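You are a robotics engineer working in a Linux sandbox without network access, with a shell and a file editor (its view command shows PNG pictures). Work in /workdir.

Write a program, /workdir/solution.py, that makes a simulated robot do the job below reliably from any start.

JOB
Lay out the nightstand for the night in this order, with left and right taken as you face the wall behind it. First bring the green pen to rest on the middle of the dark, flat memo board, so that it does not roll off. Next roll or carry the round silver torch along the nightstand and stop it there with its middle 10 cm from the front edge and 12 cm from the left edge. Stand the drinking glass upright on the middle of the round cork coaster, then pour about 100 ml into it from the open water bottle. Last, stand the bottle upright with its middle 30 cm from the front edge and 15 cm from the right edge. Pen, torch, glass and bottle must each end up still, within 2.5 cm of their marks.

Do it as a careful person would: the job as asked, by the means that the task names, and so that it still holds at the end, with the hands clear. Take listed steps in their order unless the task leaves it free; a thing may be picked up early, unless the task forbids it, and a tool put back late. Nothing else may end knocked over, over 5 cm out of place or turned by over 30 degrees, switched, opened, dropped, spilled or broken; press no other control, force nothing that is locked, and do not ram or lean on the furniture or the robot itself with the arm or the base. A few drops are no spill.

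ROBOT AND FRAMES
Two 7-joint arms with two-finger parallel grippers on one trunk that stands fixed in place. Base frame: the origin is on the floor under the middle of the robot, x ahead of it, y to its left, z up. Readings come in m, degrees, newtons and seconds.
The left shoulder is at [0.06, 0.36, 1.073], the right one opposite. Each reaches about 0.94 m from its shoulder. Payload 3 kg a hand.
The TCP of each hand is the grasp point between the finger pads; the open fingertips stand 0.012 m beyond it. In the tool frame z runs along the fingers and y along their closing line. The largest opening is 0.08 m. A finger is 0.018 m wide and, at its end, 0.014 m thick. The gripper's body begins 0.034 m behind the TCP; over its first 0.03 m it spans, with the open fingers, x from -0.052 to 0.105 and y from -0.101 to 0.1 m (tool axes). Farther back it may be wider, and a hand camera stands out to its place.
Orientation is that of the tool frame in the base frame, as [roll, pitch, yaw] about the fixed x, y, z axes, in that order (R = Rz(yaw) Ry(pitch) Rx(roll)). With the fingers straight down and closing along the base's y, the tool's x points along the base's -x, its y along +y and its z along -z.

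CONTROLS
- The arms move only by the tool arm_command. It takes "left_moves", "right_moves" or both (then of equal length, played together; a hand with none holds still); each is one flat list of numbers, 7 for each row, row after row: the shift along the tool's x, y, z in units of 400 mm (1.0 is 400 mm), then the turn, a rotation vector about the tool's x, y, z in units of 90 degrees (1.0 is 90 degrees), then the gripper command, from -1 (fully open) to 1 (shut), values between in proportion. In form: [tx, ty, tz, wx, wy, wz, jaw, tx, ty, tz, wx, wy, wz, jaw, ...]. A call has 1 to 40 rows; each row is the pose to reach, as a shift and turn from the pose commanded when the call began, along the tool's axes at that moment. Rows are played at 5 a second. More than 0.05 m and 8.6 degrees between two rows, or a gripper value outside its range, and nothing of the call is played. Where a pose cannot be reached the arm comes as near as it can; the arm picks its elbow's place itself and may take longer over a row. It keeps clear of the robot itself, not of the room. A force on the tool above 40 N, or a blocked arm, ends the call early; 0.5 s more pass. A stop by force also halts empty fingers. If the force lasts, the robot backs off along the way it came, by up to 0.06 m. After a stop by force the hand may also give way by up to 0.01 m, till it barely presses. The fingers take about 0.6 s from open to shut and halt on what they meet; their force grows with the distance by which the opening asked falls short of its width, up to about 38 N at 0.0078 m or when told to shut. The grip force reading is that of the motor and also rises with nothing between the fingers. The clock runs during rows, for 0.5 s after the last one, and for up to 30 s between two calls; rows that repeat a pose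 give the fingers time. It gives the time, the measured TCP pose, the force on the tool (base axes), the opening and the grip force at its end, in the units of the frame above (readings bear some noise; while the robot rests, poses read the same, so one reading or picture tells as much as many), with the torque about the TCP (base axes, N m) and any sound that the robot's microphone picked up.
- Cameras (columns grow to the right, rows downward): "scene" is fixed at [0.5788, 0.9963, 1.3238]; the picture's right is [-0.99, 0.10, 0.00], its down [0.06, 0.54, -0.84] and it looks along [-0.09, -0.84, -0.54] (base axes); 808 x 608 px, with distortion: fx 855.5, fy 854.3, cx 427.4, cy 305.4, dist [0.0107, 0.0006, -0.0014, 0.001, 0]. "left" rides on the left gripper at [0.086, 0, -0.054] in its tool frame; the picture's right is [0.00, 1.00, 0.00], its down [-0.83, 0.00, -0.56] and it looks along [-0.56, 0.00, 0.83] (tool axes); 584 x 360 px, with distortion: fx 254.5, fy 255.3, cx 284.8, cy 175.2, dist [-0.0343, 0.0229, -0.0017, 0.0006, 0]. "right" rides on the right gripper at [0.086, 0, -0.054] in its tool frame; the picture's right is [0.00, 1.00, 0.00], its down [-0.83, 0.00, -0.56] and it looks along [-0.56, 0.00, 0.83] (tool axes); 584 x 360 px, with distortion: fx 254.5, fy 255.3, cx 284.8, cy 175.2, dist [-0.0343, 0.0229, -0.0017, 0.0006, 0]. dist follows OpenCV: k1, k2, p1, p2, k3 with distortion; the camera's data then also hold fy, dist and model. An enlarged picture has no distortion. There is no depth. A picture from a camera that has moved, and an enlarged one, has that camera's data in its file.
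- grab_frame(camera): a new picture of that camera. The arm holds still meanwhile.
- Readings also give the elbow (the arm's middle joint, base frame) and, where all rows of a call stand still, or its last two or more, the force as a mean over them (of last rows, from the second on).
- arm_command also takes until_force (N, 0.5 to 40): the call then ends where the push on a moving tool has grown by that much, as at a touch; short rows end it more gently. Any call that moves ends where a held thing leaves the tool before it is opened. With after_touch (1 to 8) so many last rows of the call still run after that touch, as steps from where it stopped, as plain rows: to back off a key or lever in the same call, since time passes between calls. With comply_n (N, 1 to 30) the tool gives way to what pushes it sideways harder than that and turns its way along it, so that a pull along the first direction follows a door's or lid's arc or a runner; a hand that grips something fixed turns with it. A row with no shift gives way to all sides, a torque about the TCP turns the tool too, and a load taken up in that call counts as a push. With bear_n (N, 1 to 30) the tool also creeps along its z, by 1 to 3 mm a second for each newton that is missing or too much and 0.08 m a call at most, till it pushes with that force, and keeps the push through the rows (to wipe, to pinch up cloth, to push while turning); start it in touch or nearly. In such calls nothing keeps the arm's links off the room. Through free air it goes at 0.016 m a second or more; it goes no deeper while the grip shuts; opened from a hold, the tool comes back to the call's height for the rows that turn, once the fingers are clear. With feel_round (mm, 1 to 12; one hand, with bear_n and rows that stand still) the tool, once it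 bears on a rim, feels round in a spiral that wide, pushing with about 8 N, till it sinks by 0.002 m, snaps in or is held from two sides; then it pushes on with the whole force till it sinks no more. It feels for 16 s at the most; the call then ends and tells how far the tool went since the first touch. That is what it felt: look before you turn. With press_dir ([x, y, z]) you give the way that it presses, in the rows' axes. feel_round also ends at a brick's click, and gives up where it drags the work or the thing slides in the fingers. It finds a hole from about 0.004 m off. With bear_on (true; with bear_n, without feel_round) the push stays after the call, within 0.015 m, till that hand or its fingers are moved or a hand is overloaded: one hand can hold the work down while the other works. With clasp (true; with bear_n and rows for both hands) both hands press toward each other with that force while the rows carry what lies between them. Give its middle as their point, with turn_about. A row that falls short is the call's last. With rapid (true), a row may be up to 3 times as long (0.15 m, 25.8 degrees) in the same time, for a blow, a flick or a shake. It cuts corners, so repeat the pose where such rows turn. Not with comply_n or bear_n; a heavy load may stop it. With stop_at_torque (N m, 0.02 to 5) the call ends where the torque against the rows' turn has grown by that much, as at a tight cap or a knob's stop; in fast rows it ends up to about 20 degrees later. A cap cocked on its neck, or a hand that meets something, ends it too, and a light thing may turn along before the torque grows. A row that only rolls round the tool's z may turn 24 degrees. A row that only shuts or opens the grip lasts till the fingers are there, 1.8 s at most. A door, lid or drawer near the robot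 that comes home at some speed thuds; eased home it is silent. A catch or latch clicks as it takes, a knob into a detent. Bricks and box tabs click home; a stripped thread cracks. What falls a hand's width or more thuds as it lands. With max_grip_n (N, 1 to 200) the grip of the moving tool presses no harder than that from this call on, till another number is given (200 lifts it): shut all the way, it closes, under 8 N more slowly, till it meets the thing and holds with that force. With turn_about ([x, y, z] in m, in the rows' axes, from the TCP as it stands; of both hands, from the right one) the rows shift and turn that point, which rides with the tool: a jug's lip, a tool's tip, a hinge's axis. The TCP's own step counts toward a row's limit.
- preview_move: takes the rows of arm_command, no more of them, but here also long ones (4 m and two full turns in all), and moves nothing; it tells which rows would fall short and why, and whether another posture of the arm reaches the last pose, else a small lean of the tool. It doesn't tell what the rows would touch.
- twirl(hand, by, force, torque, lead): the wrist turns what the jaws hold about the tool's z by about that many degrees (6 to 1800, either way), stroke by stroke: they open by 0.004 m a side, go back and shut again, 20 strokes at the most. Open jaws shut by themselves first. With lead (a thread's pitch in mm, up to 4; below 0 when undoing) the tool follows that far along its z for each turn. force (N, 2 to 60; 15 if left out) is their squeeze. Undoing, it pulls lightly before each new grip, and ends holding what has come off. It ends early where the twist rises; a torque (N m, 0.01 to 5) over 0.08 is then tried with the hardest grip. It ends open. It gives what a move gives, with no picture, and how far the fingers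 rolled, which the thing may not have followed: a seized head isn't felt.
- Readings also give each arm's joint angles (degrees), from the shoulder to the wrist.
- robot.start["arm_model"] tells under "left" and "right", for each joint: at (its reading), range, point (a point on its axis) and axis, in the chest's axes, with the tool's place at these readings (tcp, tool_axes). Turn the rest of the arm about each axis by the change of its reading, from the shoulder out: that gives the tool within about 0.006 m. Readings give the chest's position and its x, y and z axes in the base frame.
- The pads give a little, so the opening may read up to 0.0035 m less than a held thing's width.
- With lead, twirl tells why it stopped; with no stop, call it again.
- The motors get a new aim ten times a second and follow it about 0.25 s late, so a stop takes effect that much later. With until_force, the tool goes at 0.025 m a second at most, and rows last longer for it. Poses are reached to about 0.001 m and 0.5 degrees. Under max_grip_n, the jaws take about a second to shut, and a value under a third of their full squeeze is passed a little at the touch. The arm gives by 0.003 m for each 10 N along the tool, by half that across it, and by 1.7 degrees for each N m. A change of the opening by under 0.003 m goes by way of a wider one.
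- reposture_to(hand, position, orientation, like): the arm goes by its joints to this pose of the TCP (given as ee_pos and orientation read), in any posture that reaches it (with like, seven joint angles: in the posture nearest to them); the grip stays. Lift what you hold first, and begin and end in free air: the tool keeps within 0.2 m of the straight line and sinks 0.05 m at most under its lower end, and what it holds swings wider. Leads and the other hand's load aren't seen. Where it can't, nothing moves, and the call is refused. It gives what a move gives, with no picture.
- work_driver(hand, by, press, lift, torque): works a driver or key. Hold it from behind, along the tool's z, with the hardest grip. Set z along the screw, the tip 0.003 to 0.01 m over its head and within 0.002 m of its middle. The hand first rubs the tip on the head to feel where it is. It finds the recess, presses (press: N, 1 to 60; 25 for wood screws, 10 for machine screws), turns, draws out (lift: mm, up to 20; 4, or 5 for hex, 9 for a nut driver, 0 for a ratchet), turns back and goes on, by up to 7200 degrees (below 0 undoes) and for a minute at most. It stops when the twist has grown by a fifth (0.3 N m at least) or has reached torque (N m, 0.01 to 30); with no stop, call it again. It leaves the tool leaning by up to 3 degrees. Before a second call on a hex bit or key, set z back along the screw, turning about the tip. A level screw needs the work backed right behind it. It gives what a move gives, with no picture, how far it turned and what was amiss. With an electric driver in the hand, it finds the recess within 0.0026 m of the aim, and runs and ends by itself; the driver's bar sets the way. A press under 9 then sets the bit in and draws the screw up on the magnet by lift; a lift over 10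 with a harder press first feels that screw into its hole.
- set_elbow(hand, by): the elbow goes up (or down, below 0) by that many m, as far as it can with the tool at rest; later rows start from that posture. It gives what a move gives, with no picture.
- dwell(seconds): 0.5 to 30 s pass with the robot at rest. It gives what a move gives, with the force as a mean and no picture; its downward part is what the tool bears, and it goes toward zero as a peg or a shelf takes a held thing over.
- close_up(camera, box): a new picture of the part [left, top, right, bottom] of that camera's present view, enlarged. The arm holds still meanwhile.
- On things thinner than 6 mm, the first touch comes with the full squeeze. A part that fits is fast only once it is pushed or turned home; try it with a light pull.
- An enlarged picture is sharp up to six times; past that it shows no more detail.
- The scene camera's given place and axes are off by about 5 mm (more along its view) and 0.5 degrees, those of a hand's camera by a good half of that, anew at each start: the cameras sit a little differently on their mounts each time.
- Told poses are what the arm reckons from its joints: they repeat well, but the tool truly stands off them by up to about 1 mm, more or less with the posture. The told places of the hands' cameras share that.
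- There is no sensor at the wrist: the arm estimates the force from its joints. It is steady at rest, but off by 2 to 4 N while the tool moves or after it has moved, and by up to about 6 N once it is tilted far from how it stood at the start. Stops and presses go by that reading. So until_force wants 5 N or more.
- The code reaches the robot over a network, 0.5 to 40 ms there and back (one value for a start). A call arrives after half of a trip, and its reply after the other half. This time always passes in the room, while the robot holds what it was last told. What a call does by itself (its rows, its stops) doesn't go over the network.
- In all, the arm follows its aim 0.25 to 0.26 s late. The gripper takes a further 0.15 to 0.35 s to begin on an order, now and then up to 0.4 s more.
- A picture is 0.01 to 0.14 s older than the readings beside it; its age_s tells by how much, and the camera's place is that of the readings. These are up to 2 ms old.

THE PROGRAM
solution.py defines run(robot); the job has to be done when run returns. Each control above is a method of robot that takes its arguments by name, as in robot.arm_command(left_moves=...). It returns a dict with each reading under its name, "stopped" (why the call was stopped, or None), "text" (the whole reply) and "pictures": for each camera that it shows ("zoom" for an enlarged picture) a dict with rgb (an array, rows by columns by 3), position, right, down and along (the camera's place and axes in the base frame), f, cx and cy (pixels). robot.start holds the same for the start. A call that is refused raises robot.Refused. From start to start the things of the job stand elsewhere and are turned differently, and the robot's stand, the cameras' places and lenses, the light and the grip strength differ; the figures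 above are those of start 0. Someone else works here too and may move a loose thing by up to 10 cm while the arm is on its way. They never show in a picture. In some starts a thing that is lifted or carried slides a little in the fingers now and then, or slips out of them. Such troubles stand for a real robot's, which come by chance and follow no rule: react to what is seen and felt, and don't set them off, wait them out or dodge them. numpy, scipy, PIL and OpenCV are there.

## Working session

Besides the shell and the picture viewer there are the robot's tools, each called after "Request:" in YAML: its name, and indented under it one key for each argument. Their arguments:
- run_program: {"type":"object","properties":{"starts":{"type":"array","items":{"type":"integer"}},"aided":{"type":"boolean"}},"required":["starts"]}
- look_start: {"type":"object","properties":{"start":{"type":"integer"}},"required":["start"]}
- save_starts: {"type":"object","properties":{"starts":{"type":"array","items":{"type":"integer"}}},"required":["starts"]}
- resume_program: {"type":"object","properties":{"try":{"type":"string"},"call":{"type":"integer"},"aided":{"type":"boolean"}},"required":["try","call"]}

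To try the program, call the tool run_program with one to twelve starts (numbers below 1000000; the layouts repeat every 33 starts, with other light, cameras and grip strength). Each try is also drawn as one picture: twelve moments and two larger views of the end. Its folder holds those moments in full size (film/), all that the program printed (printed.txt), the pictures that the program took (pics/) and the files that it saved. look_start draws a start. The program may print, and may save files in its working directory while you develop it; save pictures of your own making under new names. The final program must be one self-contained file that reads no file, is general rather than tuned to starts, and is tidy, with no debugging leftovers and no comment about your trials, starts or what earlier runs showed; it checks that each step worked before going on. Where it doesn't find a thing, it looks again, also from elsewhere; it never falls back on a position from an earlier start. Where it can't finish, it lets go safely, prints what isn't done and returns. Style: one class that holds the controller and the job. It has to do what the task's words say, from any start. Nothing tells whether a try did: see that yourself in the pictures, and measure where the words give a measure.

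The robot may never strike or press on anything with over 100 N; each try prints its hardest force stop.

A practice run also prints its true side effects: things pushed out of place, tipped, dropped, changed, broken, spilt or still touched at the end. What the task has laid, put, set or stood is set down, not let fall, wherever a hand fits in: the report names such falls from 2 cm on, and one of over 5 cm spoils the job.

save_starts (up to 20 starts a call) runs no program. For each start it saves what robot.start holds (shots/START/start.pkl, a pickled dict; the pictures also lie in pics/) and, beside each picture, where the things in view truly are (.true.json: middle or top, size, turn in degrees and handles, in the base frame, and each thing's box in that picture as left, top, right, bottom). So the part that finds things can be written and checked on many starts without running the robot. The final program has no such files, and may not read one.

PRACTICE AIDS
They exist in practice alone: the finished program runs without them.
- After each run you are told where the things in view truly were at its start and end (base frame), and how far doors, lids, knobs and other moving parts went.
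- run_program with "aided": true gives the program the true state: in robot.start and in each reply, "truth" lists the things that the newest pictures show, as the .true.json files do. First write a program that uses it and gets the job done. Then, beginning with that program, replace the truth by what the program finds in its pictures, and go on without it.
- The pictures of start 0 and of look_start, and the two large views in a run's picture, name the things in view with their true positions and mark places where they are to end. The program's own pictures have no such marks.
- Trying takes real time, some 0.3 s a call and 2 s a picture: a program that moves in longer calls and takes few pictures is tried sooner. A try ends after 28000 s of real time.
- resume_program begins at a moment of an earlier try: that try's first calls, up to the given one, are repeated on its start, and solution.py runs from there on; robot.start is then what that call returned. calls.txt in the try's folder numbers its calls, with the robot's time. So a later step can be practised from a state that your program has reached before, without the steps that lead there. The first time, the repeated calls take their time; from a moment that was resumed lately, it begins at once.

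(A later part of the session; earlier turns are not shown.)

```bash
cd /workdir; sed -n 860,1178p solution.py
```

```text
            before, self.mounts = self.origin, {hand: np.zeros(6) for hand in HANDS}
            for hand in HANDS:
                self.move(hand, self.watch(hand))
                self.postures[hand] = list(self.state[hand + '_joint angles'])
            agreement = self.calibrate([self.view(hand) for hand in HANDS], [self.measured(hand) for hand in HANDS])
            if np.linalg.norm(self.origin - before) < 0.015 and agreement > 0.4:
                return True
        return False

    def survey(self):
        """Finds each thing with both hands' cameras, and looks from elsewhere for those that stay in doubt."""
        corners = self.origin + np.array([(-0.02, -0.3, TOP), (-0.02, 0.3, TOP), (0.41, -0.28, TOP), (0.3, 0.25, TOP),
                                          (0.4, -0.15, 0.73), (0.4, 0.07, 0.73)])
        spots = self.origin[:2] + list(product(np.arange(0, DEPTH, 0.004), np.arange(-WIDTH / 2, WIDTH / 2, 0.004)))
        self.unseen, guesses = list(THINGS), dict(self.things)
        for station in range(len(STATIONS)):
            for hand in HANDS if station else ():
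                self.travel(hand, self.watch(hand, station))
            views = [self.view(hand, corners) for hand in HANDS]
            for name in list(self.unseen):
                yaws = np.arange(0, 180 if name == 'board' else 360, 7.5)
                guesses[name], sure, _ = self.likeliest(name, views, spots, yaws, guesses.get(name))
                if sure:
                    self.things[name] = guesses[name]
                    self.unseen.remove(name)
            if not self.unseen:
                break
        for hand in HANDS if station else ():
            self.withdraw(hand)

    def look_closely(self, hand, name):
        """Checks a thing from near by and follows it if it has shifted; tells whether it is known where it is."""
        known, grid = self.things[name], np.array(list(product(np.arange(-0.04, 0.041, 0.004), repeat=2)))
        yaws = known[3] + np.arange(-30, 31, 7.5)
        thing, sure, again = self.likeliest(name, [self.view(hand)], known[:2] + grid, yaws, known)
        if sure:
            known = np.r_[known[:3], thing[3]]
            self.things[name] = (thing + known) / 2 if again else thing
            return True
        return self.found_again(name)

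    def still_there(self, hand, name):
        """A quick look on the way in: whether a thing has stayed where it was."""
        thing, agreement = self.refine(name, self.things[name], [self.view(hand)], 0.003)
        if agreement > STILL_THERE[name] and self.same_place(name, thing, self.things[name], 0.02):
            return True
        return self.found_again(name)

    def found_again(self, name):
        """Notes that a thing did not show at its place; tells whether a survey has since borne that place out."""
        doubted, self.doubted[name] = self.doubted.get(name), self.things[name]
        return doubted is not None and self.same_place(name, self.things[name], doubted, 0.006)

    # ---------------------------------------------------------------- pouring

    def pour_poses(self, heading, skew, tilts):
        """Hand poses that tip the held bottle over the glass; skew is the pour's way from straight ahead."""
        name, grasp = self.held
        tilts, way = np.asarray(tilts, float), heading + 180 + skew
        along = np.interp(tilts, (0, 20, 40, 55, 90), (-0.072, -0.05, -0.025, -0.011, -0.007))
        above = np.interp(tilts, (0, 20, 40, 55, 65, 78, 90), (0.11, 0.106, 0.08, 0.05, 0.037, 0.024, 0.02))
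        lips = self.things['glass'][:3] + self.spun(np.c_[along, 0 * along, PROFILES['glass'][0][-1] + above], way)
        height, radius = (values[-1] for values in PROFILES['bottle'])
        lip = self.spun(self.things[name][:3] - grasp[:3], heading - grasp[3]) + self.spun([radius, 0, height], way)
        upright = np.r_[0, 0, 0, heading, grasp[4:]]
        poses = np.tile(upright, (len(tilts), 1))
        poses[:, 5:] = tilts[:, None] * self.spun([0, 1, 0], 180 + skew)[:2]
        poses[:, :3] = lips - self.rotation(poses) @ (lip @ self.rotation(upright))
        return poses

    def lookout(self):
        """The left hand's pose for seeing the water rise in the glass."""
        glass = self.things['glass']
        back = max(0.04, glass[0] - self.origin[0] - 0.15)
        return np.array([glass[0] - back, glass[1] + 0.29, 0.775, np.degrees(np.arctan2(-0.29, back)), 0, 0, 0])

    def plan_pour(self, hand):
        """The way to beside the glass, and a heading and skew that pour clear of it and in the other hand's sight."""
        ways = np.array(list(product(np.arange(138, 235, 12), (-50, -35, -20, 0, 20, 35, 50, 58, 65, 72, 80))))
        tails = np.array([self.pour_poses(*way, np.arange(0, 87, 8.6)) for way in ways])
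        bodies = self.loaded_bodies(hand)
        gap = np.min([self.clearance(tails, spheres, self.obstacles({'bottle'})).min(1) for spheres, _ in bodies], 0)
        foot, eye = self.things['glass'][:3] + (0, 0, 0.03), self.lookout()[:3] + self.rotation(self.lookout()) @ CAMERA
        sight = (eye - foot) / np.linalg.norm(eye - foot)

        def off_sight(points):
            along = np.maximum((points - foot) @ sight, 0.04)
            return np.linalg.norm(points - foot - along[..., None] * sight, axis=-1) - 0.025

        ease, arm = self.trace(hand, self.sampled(np.insert(tails, 0, self.pose[hand], 1), 0.06, 9))
        view = np.minimum(self.clearance(tails[:, -3:], bodies[0][0], [off_sight]).min(1),
                          (off_sight(arm[:, -3:, :, :3]) - arm[:, -3:, :, 3]).min((1, 2)))
        costs = (self.tightness(gap) + self.strain(ease - 3) + ((ways[:, 0] - self.pose[hand][3]) / 60) ** 2
                 + np.interp(view, (-0.02, 0.015), (6, 0)))
        plan = self.plan_carry(hand, tails[:, 0], costs, tails)
        return plan and (plan[0], ways[plan[1]])

    def water(self, most=np.inf):
        """Millilitres in the glass, from the height of the band that they make on its near wall; None if none shows."""
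        view = self.view('left', self.surface('glass', self.things['glass']), 0.15)
        foot, depths = self.things['glass'][:3], np.arange(-0.009, 0.065, 0.00025)
        x, y, _ = view['place'] - foot
        wall = np.c_[GLASS_BORE + GLASS_TAPER * depths, 0 * depths, GLASS_FLOOR + depths][:, None]
        arcs = foot + self.spun(wall, np.degrees(np.arctan2(y, x)) + np.linspace(-50, 50, 60))
        shown = self.sample(view, 'water', self.project(view, arcs)[0])
        depths, edge = depths[10:-10], gaussian_filter1d(np.nan_to_num(shown[:-20] - shown[20:]).mean(1), 6)
        radii = GLASS_BORE + GLASS_TAPER * (depths - depths[edge[depths < 0.008].argmin()])
        volumes = 1e6 * np.pi * (radii ** 3 - GLASS_BORE ** 3) / (3 * GLASS_TAPER)
        edge *= (volumes > 0) & (volumes < most)
        return volumes[edge.argmax()] if edge.max() > WATER_EDGE else None

    def tilt(self, hand, way, end, wait):
        """Turns the held bottle to a tilt, slowly where water runs, and waits; tells whether that went well."""
        start = np.hypot(*self.pose[hand][5:])
        poses = self.pour_poses(*way, np.linspace(start, end, 2 + int(abs(end - start) / 4))[1:])
        pace = 1 if 0 < end - start < 10 else 4.5
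        if not (self.move(hand, poses, step=0.012, turn=pace) and self.holds(hand, 'body')):
            return False
        self.state = self.robot.dwell(seconds=wait)
        return True

    def tip(self, hand, way):
        """Tips the bottle farther each time till the glass holds enough; the level is read with the flow stopped."""
        tilt, goal = 0, 71
        while goal > tilt and self.tilt(hand, way, goal, 4) and self.tilt(hand, way, goal - 6, 3):
            tilt = goal
            self.poured = self.water(self.poured + 60) or max(self.poured, np.interp(tilt, *TILT_YIELD))
            if self.poured < POUR_ML - 3:
                goal = min(tilt + np.clip((POUR_ML - self.poured) / 11, 0.4, 4), 88)
        self.tilt(hand, way, 0, 0.5)
        self.poured = self.water() or self.poured

    def pour(self, hand):
        """Brings the held bottle beside the glass and, if that still stands there, pours; tells whether enough ran."""
        plan = self.plan_pour(hand)
        if plan is None or not self.carry(hand, 'body', plan[0]):
            return False
        self.travel('left', self.lookout())
        tilting = self.pour_poses(*plan[1], np.arange(0, 87, 8.6))[None]
        if self.best_of(hand, tilting, np.zeros(1), self.loaded_bodies(hand)[:1], least=0)[1] is None:
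            self.withdraw('left')
        glass = self.things['glass']
        if self.look_closely('left', 'glass') and self.same_place('glass', glass, self.things['glass']):
            self.tip(hand, plan[1])
        self.withdraw('left')
        return 'pour' not in self.open_steps()

    # ---------------------------------------------------------------- handling a thing

    def reach(self, plan, aim):
        """Brings a hand before a thing, looking again until thing and plan agree; gives the last plan, or None."""
        for _ in range(4):
            if not (self.move(plan.hand, plan.way) and self.look_closely(plan.hand, plan.name)):
                break
            plan = self.plan_fetch(plan.name, [plan.hand], aim)
            if not plan:
                break
            change = np.abs(plan.entry[0] - self.pose[plan.hand])
            if change[:3].max() < 0.02 and change[3:].max() < 13:
                return plan
        return None

    def go_in(self, hand, name, opening, entry):
        """Goes down round a thing with open fingers, keeping an eye on it; backs out if it is gone or in the way."""
        self.move(hand, entry[0])
        self.set_jaws(hand, opening)
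        for stage, options in enumerate(({}, dict(step=0.015), dict(step=0.005, until_force=8))):
            self.move(hand, entry[stage], **options)
            if np.linalg.norm((self.pose[hand] - entry[stage])[:3]) > 0.0015 or not self.still_there(hand, name):
                self.move(hand, entry[:stage][::-1], step=0.012)
                return False
        return True

    def take(self, hand, name, kind):
        self.set_jaws(hand, 0, max_grip_n=HOLDS[kind][0])
        if self.holds(hand, kind):
            self.held = name, self.pose[hand]
        return self.held is not None

    def let_go(self, hand, opening):
        """Opens the fingers and draws back. Fingers that are shut on nothing may rest on the thing, and stay shut."""
        if self.state[hand + '_gripper_width'] > SHUT:
            self.set_jaws(hand, opening)
        self.held = None
        self.move(hand, self.way_in(self.pose[hand])[1::-1], step=0.012)

    def set_down(self, hand, height):
        """Lowers the held thing till it stands: near the height reckoned for the hand, or where it sinks no more."""
        end = np.r_[self.pose[hand][:2], height - 0.004, self.pose[hand][3:]]
        for _ in range(4):
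            before = self.pose[hand][2]
            self.move(hand, end, step=0.002, until_force=6)
            if self.pose[hand][2] < height + 0.004 or self.pose[hand][2] > before - 0.0015:
                break
        self.move(hand, self.shifted(self.pose[hand], (0, 0, 0.0015)), exact=False)

    def carry(self, hand, kind, way):
        """Lifts the held thing and takes it along a way; tells whether it got there, still held."""
        return (self.move(hand, way[1], step=0.005) and self.move(hand, way[2:], step=0.014, turn=5)
                and self.holds(hand, kind))

    def deliver(self, hand, grip, purpose):
        """Carries the held thing to its target, looks whether its support is still there, and sets it down."""
        name, grasp = self.held
        height = grasp[2]
        for looks in range(5):
            places, costs = self.placings(name, grasp[None], grip, purpose)
            plan = len(costs[0]) and self.plan_carry(hand, places[0], costs[0], self.way_in(places[0])[:, ::-2])
            if plan:
                height, mark = places[0, plan[1], 2], self.mark(name)
                if not self.carry(hand, grip[0], plan[0]) or purpose != 'mark' or name not in RESTS_ON:
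                    break
                if self.look_closely(hand, RESTS_ON[name]) and looks < 3:
                    if np.linalg.norm(self.mark(name) - mark) < 0.004:
                        break
                    continue
            purpose = 'back'
        if self.holds(hand, grip[0]):
            self.set_down(hand, height)
        self.things[name] = self.foot(hand)

    def handle(self, plan, aim):
        """One go at a thing: fetch it, pour from it if that is due, set it down and clear the hand."""
        name, hand = plan.name, plan.hand
        plan = self.reach(plan, aim)
        if plan and self.go_in(hand, name, plan.grip[1], plan.entry):
            kind, opening = plan.grip
            self.detours[name] += plan.purpose != 'mark'
            if plan.purpose == 'drag':
                places, costs = self.placings(name, plan.entry[2:], plan.grip, plan.purpose)
                self.move(hand, places[0, costs.argmin()], step=0.004, until_force=10)
            elif self.take(hand, name, kind):
                unpoured = plan.pours and not self.pour(hand)
                if self.holds(hand, kind):
                    self.deliver(hand, plan.grip, 'back' if unpoured else plan.purpose)
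            self.let_go(hand, opening)
        self.withdraw(hand)

    # ---------------------------------------------------------------- the job

    def miss(self, name):
        return np.linalg.norm((self.things[name][:3] - self.mark(name))[:2])

    def open_steps(self):
        """The steps that are not seen to be done, in their order."""
        done = {name: set(NEEDS[name]) <= set(self.things) and self.miss(name) < ON_MARK for name in GRIPS}
        done['pour'] = self.poured > POUR_ML - POUR_SLACK
        return [step for step in STEPS if not done[step]]

    def choose(self, step):
        """The next plan and its aim: for the step's own thing, or else for one that is in its way."""
        name, aim = ('bottle', 'pour') if step == 'pour' else (step, 'mark')
        plan, crowding = self.plan_fetch(name, HANDS, aim), self.crowding(name)
        if plan and plan.cost < LAST_RESORT and (plan.purpose == 'mark' or self.detours[name] < 2 and not crowding):
            return plan, aim
        ends = np.array([self.things[name][:2], self.mark(name)[:2]])
        gaps = {other: np.linalg.norm(ends - self.things[other][:2], axis=1) for other in STEPS[STEPS.index(step):]
                if other in GRIPS and other != name and self.detours[other] < 2}
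        for other in sorted(gaps, key=lambda other: (other not in crowding, gaps[other][0])):
            clearing = gaps[other].min() < 0.18 and self.plan_fetch(other, HANDS, 'aside')
            if clearing and (not plan or clearing.cost < max(plan.cost, LAST_RESORT)):
                return clearing, 'aside'
        return (plan, aim) if plan and self.detours[name] < 4 else None

    def crowding(self, name):
        """The loose things that stand on or hard by a thing's mark."""
        targets = self.targets(name, 'mark')[0]
        skins = np.array([self.surface(name, target + [0, 0, 0, self.things[name][3]]) for target in targets])
        return [other for other in GRIPS
                if other != name and self.distance(other, self.things[other], skins).min(1).max() < 0.01]

    def work(self):
        """Surveys and handles a thing in turn till all is done; gives the reason if it cannot go on."""
        if not self.find_nightstand():
            return 'the nightstand was not found'
        handled = None
        for goes in range(MOST_GOES + 1):
            self.survey()
            steps = self.open_steps()
            needed = {handled, *(NEEDS[steps[0]] if steps else ())}
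            missing = [name for name in self.unseen if name in needed or name not in self.things]
            if missing:
                self.things = {name: thing for name, thing in self.things.items() if name not in missing}
                return 'not found: ' + ', '.join(missing)
            if not steps or goes == MOST_GOES:
                break
            choice = self.choose(steps[0])
            if not choice:
                return 'no safe way was found'
            self.handle(*choice)
            handled = choice[0].name
        return 'too many goes failed' if steps else None

    def stand_down(self):
        """Puts down what a hand still holds, and clears both hands."""
        for hand in HANDS:
            if self.held and not self.opening[hand]:
                name, grasp = self.held
                self.move(hand, np.r_[self.pose[hand][:4], grasp[4:]], step=0.01, turn=4)
                self.set_down(hand, grasp[2] - self.things[name][2] + TOP)
                self.let_go(hand, min(self.state[hand + '_gripper_width'] + 0.025, WIDE))
            self.withdraw(hand)

    def run(self):
        try:
            trouble = self.work()
        except self.robot.Refused as refusal:
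            trouble = f'a call was refused: {refusal}'
            self.stand_down()
        if trouble:
            print(f"Not done: {', '.join(self.open_steps())} ({trouble}).")
        else:
            print(f'Done; the glass holds about {self.poured:.0f} ml.')
        if self.unseen:
            print('Not seen at the last look:', ', '.join(self.unseen))


def run(robot):
    NightstandJob(robot).run()
```

View /workdir/runs/019_start50016/film.png

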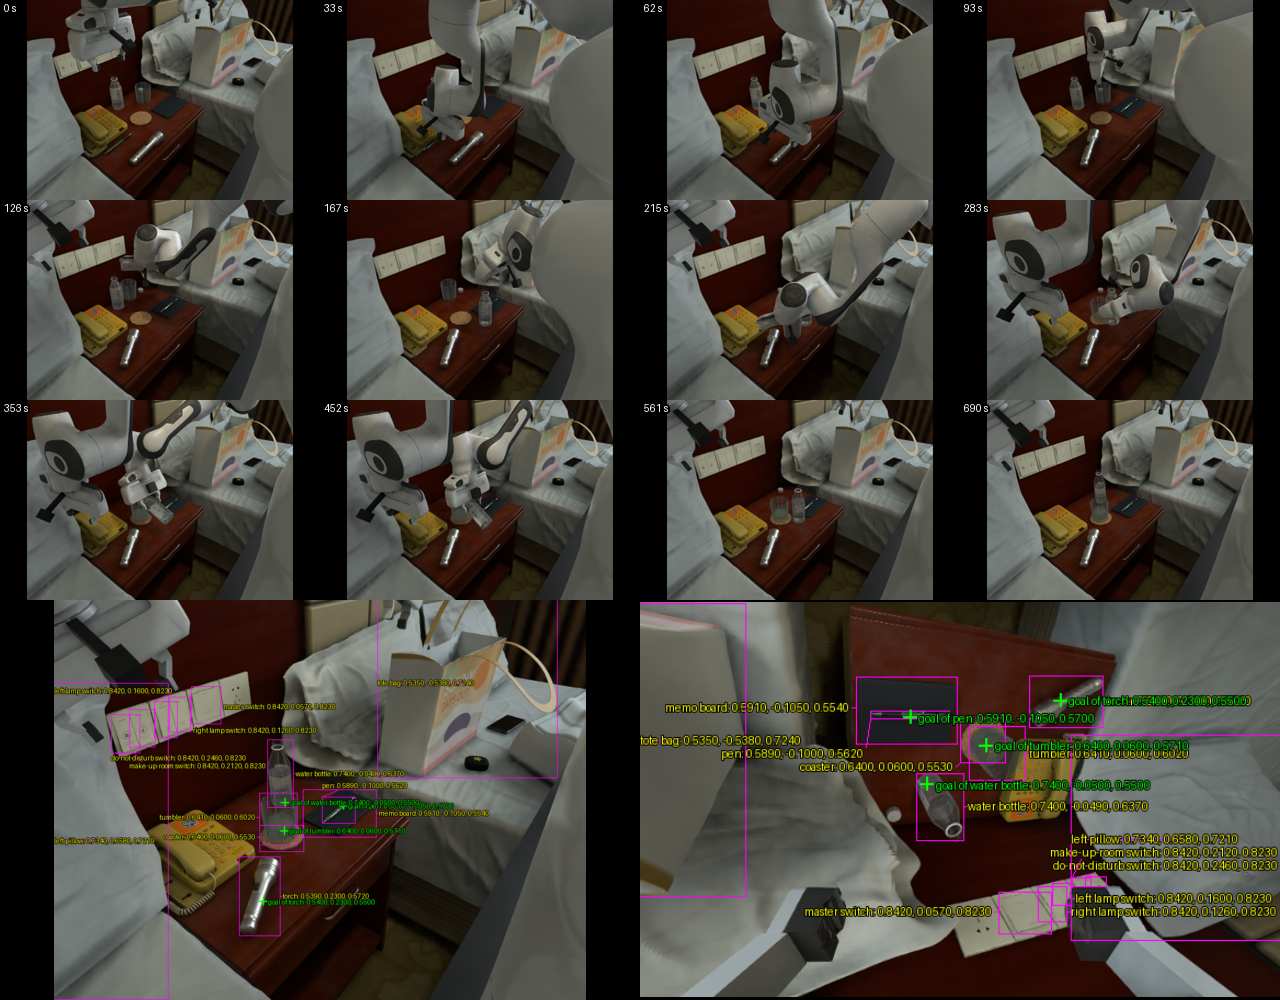

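```bash
cd /workdir; head -c 600 runs/019_start50016/calls.txt; echo; awk '{print substr($0,1,60)}' runs/019_start50016/calls.txt | paste - - - - | cut -c1-200; ls runs/019_start50016/pics | wc -l
```

```text
1 1.6 s arm_command
2 2.9 s arm_command
3 2.9 s close_up
4 3.0 s close_up
5 4.7 s arm_command
6 5.8 s arm_command
7 5.8 s close_up
8 5.9 s close_up
9 6.4 s close_up
10 6.5 s close_up
11 21.5 s arm_command
12 22.2 s arm_command
13 22.2 s close_up
14 24.6 s arm_command
15 26.3 s arm_command
16 26.4 s close_up
17 28.0 s arm_command
18 28.0 s close_up
19 29.8 s arm_command
20 29.8 s close_up
21 31.4 s arm_command
22 33.3 s arm_command
23 38.8 s arm_command
24 38.9 s close_up
25 40.5 s arm_command
26 40.5 s close_up
27 43.0 s arm_command
28 43.8 s arm_command
29 45.1 s arm_command
30 47.5 s arm_com
1 1.6 s arm_command	2 2.9 s arm_command	3 2.9 s close_up	4 3.0 s close_up
5 4.7 s arm_command	6 5.8 s arm_command	7 5.8 s close_up	8 5.9 s close_up
9 6.4 s close_up	10 6.5 s close_up	11 21.5 s arm_command	12 22.2 s arm_command
13 22.2 s close_up	14 24.6 s arm_command	15 26.3 s arm_command	16 26.4 s close_up
17 28.0 s arm_command	18 28.0 s close_up	19 29.8 s arm_command	20 29.8 s close_up
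21 31.4 s arm_command	22 33.3 s arm_command	23 38.8 s arm_command	24 38.9 s close_up
25 40.5 s arm_command	26 40.5 s close_up	27 43.0 s arm_command	28 43.8 s arm_command
29 45.1 s arm_command	30 47.5 s arm_command	31 51.2 s arm_command	32 52.0 s arm_command
33 52.0 s close_up	34 52.0 s close_up	35 62.4 s arm_command	36 62.4 s close_up
37 63.7 s arm_command	38 65.2 s arm_command	39 65.2 s close_up	40 66.8 s arm_command
41 66.8 s close_up	42 68.6 s arm_command	43 68.6 s close_up	44 70.2 s arm_command
45 71.8 s arm_command	46 73.6 s arm_command	47 76.8 s arm_command	48 77.5 s arm_command
49 79.0 s arm_command	50 81.4 s arm_command	51 83.9 s arm_command	52 84.0 s close_up
53 84.0 s close_up	54 93.2 s arm_command	55 93.2 s close_up	56 94.5 s arm_command
57 96.2 s arm_command	58 96.2 s close_up	59 97.6 s arm_command	60 97.7 s close_up
61 99.2 s arm_command	62 103.4 s arm_command	63 103.4 s close_up	64 103.4 s close_up
65 112.3 s arm_command	66 112.3 s close_up	67 113.9 s arm_command	68 115.6 s arm_command
69 115.6 s close_up	70 117.0 s arm_command	71 117.0 s close_up	72 118.8 s arm_command
73 118.8 s close_up	74 120.4 s arm_command	75 122.5 s arm_command	76 123.9 s arm_command
77 126.2 s arm_command	78 128.8 s arm_command	79 129.5 s arm_command	80 129.6 s close_up
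81 129.6 s close_up	82 142.2 s arm_command	83 143.1 s arm_command	84 143.1 s close_up
85 144.2 s arm_command	86 145.7 s arm_command	87 145.8 s close_up	88 148.1 s arm_command
89 148.1 s close_up	90 149.9 s arm_command	91 149.9 s close_up	92 151.7 s arm_command
93 153.9 s arm_command	94 158.6 s arm_command	95 161.7 s arm_command	96 162.8 s arm_command
97 163.6 s arm_command	98 165.1 s arm_command	99 167.5 s arm_command	100 171.2 s arm_command
101 173.2 s reposture_to	102 173.2 s close_up	103 173.3 s close_up	104 188.1 s arm_command
105 188.1 s close_up	106 189.8 s arm_command	107 191.6 s arm_command	108 191.6 s close_up
109 193.7 s arm_command	110 194.5 s arm_command	111 194.6 s close_up	112 196.3 s arm_command
113 196.4 s close_up	114 198.0 s arm_command	115 202.1 s arm_command	116 202.8 s arm_command
117 208.0 s arm_command	118 208.7 s arm_command	119 215.2 s arm_command	120 215.9 s arm_command
121 217.5 s arm_command	122 219.8 s arm_command	123 223.3 s arm_command	124 224.7 s reposture_to
125 224.7 s close_up	126 224.8 s close_up	127 233.2 s arm_command	128 233.3 s close_up
129 234.4 s arm_command	130 236.4 s arm_command	131 236.4 s close_up	132 237.8 s arm_command
133 237.8 s close_up	134 239.6 s arm_command	135 239.6 s close_up	136 241.6 s arm_command
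137 243.5 s arm_command	138 246.2 s arm_command	139 246.2 s close_up	140 249.7 s arm_command
141 250.5 s arm_command	142 251.8 s arm_command	143 253.9 s arm_command	144 256.9 s arm_command
145 256.9 s close_up	146 257.0 s close_up	147 268.0 s arm_command	148 268.0 s close_up
149 269.0 s arm_command	150 270.2 s arm_command	151 270.2 s close_up	152 271.8 s arm_command
153 271.8 s close_up	154 273.6 s arm_command	155 273.6 s close_up	156 275.4 s arm_command
157 277.7 s arm_command	158 279.8 s arm_command	159 282.6 s arm_command	160 282.6 s close_up
161 286.9 s arm_command	162 291.4 s dwell	163 292.4 s arm_command	164 295.9 s dwell
165 295.9 s close_up	166 297.1 s arm_command	167 297.8 s arm_command	168 302.3 s dwell
169 303.3 s arm_command	170 306.8 s dwell	171 306.8 s close_up	172 308.0 s arm_command
173 312.5 s dwell	174 313.4 s arm_command	175 316.9 s dwell	176 317.0 s close_up
177 319.3 s arm_command	178 323.9 s dwell	179 324.8 s arm_command	180 328.3 s dwell
181 328.3 s close_up	182 330.7 s arm_command	183 335.2 s dwell	184 336.1 s arm_command
185 339.6 s dwell	186 339.7 s close_up	187 342.0 s arm_command	188 346.6 s dwell
189 347.5 s arm_command	190 351.0 s dwell	191 351.0 s close_up	192 353.2 s arm_command
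193 357.7 s dwell	194 358.6 s arm_command	195 362.2 s dwell	196 362.2 s close_up
197 366.9 s arm_command	198 368.0 s dwell	199 368.0 s close_up	200 370.8 s arm_command
201 372.8 s arm_command	202 376.8 s arm_command	203 378.1 s arm_command	204 379.0 s arm_command
205 380.5 s arm_command	206 382.6 s arm_command	207 388.2 s arm_command	208 388.2 s close_up
209 388.3 s close_up	210 400.7 s arm_command	211 401.4 s arm_command	212 401.5 s close_up
213 402.7 s arm_command	214 403.9 s arm_command	215 403.9 s close_up	216 405.3 s arm_command
217 405.3 s close_up	218 407.1 s arm_command	219 407.1 s close_up	220 409.4 s arm_command
221 415.5 s arm_command	222 415.6 s close_up	223 415.6 s close_up	224 428.9 s arm_command
225 428.9 s close_up	226 430.2 s arm_command	227 431.3 s arm_command	228 431.3 s close_up
229 432.7 s arm_command	230 432.7 s close_up	231 434.6 s arm_command	232 434.6 s close_up
233 436.3 s arm_command	234 438.5 s arm_command	235 439.9 s arm_command	236 442.6 s arm_command
237 442.7 s close_up	238 447.0 s arm_command	239 451.5 s dwell	240 452.4 s arm_command
241 456.0 s dwell	242 456.0 s close_up	243 458.3 s arm_command	244 462.9 s dwell
245 463.9 s arm_command	246 467.5 s dwell	247 467.5 s close_up	248 469.8 s arm_command
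249 474.4 s dwell	250 475.3 s arm_command	251 478.8 s dwell	252 478.8 s close_up
253 481.2 s arm_command	254 485.7 s dwell	255 486.6 s arm_command	256 490.2 s dwell
257 490.2 s close_up	258 492.6 s arm_command	259 497.1 s dwell	260 498.0 s arm_command
261 501.5 s dwell	262 501.6 s close_up	263 503.9 s arm_command	264 508.4 s dwell
265 509.4 s arm_command	266 510.1 s arm_command	267 513.6 s dwell	268 513.7 s close_up
269 516.0 s arm_command	270 520.5 s dwell	271 521.5 s arm_command	272 525.0 s dwell
273 525.0 s close_up	274 527.2 s arm_command	275 531.7 s dwell	276 532.6 s arm_command
277 536.2 s dwell	278 536.2 s close_up	279 541.0 s arm_command	280 542.0 s dwell
281 542.0 s close_up	282 544.8 s arm_command	283 546.2 s arm_command	284 550.4 s arm_command
285 551.1 s arm_command	286 552.8 s arm_command	287 555.0 s arm_command	288 560.9 s arm_command
289 561.7 s arm_command	290 563.0 s reposture_to	291 563.0 s close_up	292 563.1 s close_up
293 577.7 s arm_command	294 577.7 s close_up	295 578.9 s arm_command	296 580.1 s arm_command
297 580.1 s close_up	298 581.5 s arm_command	299 581.5 s close_up	300 583.4 s arm_command
301 583.4 s close_up	302 585.2 s arm_command	303 587.5 s arm_command	304 588.4 s arm_command
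305 591.2 s arm_command	306 591.2 s close_up	307 595.5 s arm_command	308 600.1 s dwell
309 601.0 s arm_command	310 604.5 s dwell	311 604.5 s close_up	312 606.9 s arm_command
313 611.4 s dwell	314 612.4 s arm_command	315 615.9 s dwell	316 615.9 s close_up
317 618.4 s arm_command	318 622.9 s dwell	319 623.9 s arm_command	320 627.4 s dwell
321 627.4 s close_up	322 630.5 s arm_command	323 635.1 s dwell	324 636.0 s arm_command
325 639.5 s dwell	326 639.5 s close_up	327 641.9 s arm_command	328 646.4 s dwell
329 648.1 s arm_command	330 651.6 s dwell	331 651.7 s close_up	332 653.8 s arm_command
333 658.4 s dwell	334 659.3 s arm_command	335 662.8 s dwell	336 662.9 s close_up
337 667.4 s arm_command	338 668.4 s dwell	339 668.5 s close_up	340 671.2 s arm_command
341 674.9 s arm_command	342 679.3 s arm_command	343 680.0 s arm_command	344 681.5 s arm_command
345 683.7 s arm_command	346 689.7 s arm_command	347 689.7 s close_up	348 689.7 s close_up
208
```

```bash
cd /workdir; ls runs/019_start50016/pics | grep png | tr '\n' ' '; cat dev/t26.py; cat dev/t30.py; cat dev/t28.py
```

```text
000_left.png 000_right.png 000_scene.png 003_zoom.png 004_zoom.png 008_zoom.png 009_zoom.png 010_zoom.png 011_zoom.png 015_zoom.png 018_zoom.png 021_zoom.png 023_zoom.png 029_zoom.png 031_zoom.png 040_zoom.png 041_zoom.png 044_zoom.png 047_zoom.png 049_zoom.png 052_zoom.png 063_zoom.png 064_zoom.png 067_zoom.png 070_zoom.png 072_zoom.png 076_zoom.png 077_zoom.png 080_zoom.png 083_zoom.png 085_zoom.png 088_zoom.png 096_zoom.png 097_zoom.png 101_zoom.png 104_zoom.png 106_zoom.png 109_zoom.png 122_zoom.png 123_zoom.png 126_zoom.png 129_zoom.png 132_zoom.png 134_zoom.png 148_zoom.png 149_zoom.png 152_zoom.png 155_zoom.png 157_zoom.png 159_zoom.png 164_zoom.png 170_zoom.png 171_zoom.png 174_zoom.png 177_zoom.png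 179_zoom.png 181_zoom.png 187_zoom.png 192_zoom.png 199_zoom.png 205_zoom.png 210_zoom.png 216_zoom.png 221_zoom.png 227_zoom.png 230_zoom.png 240_zoom.png 241_zoom.png 245_zoom.png 248_zoom.png 250_zoom.png 252_zoom.png 255_zoom.png 256_zoom.png 259_zoom.png 262_zoom.png 264_zoom.png 266_zoom.png 271_zoom.png 277_zoom.png 282_zoom.png 288_zoom.png 293_zoom.png 299_zoom.png 305_zoom.png 310_zoom.png 316_zoom.png 319_zoom.png 330_zoom.png 331_zoom.png 333_zoom.png 336_zoom.png 338_zoom.png 340_zoom.png 346_zoom.png 351_zoom.png 356_zoom.png 362_zoom.png 367_zoom.png 372_zoom.png 378_zoom.png 381_zoom.png 389_zoom.png 390_zoom.png from t16 import *
run=sys.argv[1]; ims=[]
for n in map(int,sys.argv[2:]):
    d=load(glob.glob(f'/workdir/runs/{run}*/p{n:03d}_*')[0]); ims.append(cv2.resize((255*(d['pic']['rgb']/255.)**0.7).astype(np.uint8),(520,320)))
    print(n,d['tag'],{t['name']:(t.get('centre'),t.get('tilt'),t['foot_top_z']) for t in d['truth'] or [] if t['name'] in('pen','memo board')})
if len(ims)%2: ims.append(ims[0]*0)
cv2.imwrite('m1.png',np.vstack([np.hstack(ims[k:k+2]) for k in range(0,len(ims),2)])[...,::-1])
from t16 import *
J.print=lambda *a:None
for run in sorted(glob.glob('/workdir/runs/01[678]_*')):
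    o=[]
    for f in sorted(glob.glob(run+'/p*water*')):
        d=load(f); j=setup(d); v=view(j,d); j.view=lambda *a:v; w=j.water(); o.append('%s@%.1f'%(w and round(w),np.hypot(*d['pose']['right'][5:])))
    print(run[-12:],*o,'| was',[l.split()[1] for l in open(run+'/log.txt') if l.startswith('  water')][-1:])
from t16 import *
run=sys.argv[1]; ims=[]
for n in map(int,sys.argv[2:]):
    d=load(glob.glob(f'/workdir/runs/{run}*/p{n:03d}_*')[0]); j=setup(d); v=view(j,d); T=true_things(d['truth'])[1]['glass']
    t,q=j.refine('glass',j.things['glass'],[v],0.003); print(n,d['tag'],(t-T)[:3]*1000,q,d['pose']['left'])
    ims.append(cv2.resize(draw(j,j.sights('glass',T[None],[v],12),{v['hand']:d['pic']['rgb']},1)[0],(540,340)))
if len(ims)%2: ims.append(ims[0]*0)
cv2.imwrite('m1.png',np.vstack([np.hstack(ims[k:k+2]) for k in range(0,len(ims),2)])[...,::-1])
```

```bash
cd /workdir; python3 - <<'E'
import cv2,numpy as np
ns=[181,187,192,199,205,210,216,221,227,230,266,271,277,282,288,293,299,305,310,316,319,340,346,381]
ims=[]
for n in ns:
    im=cv2.imread(f'runs/019_start50016/pics/{n:03d}_zoom.png')
    im=(255*(im/255.)**0.7).astype(np.uint8)
    im=cv2.resize(im,(300,330)); cv2.putText(im,str(n),(4,18),0,0.6,(0,255,255),2); ims.append(im)
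cv2.imwrite('dev/m1.png',np.vstack([np.hstack(ims[k:k+6]) for k in range(0,len(ims),6)]))
E
```

```text
(no output)
```

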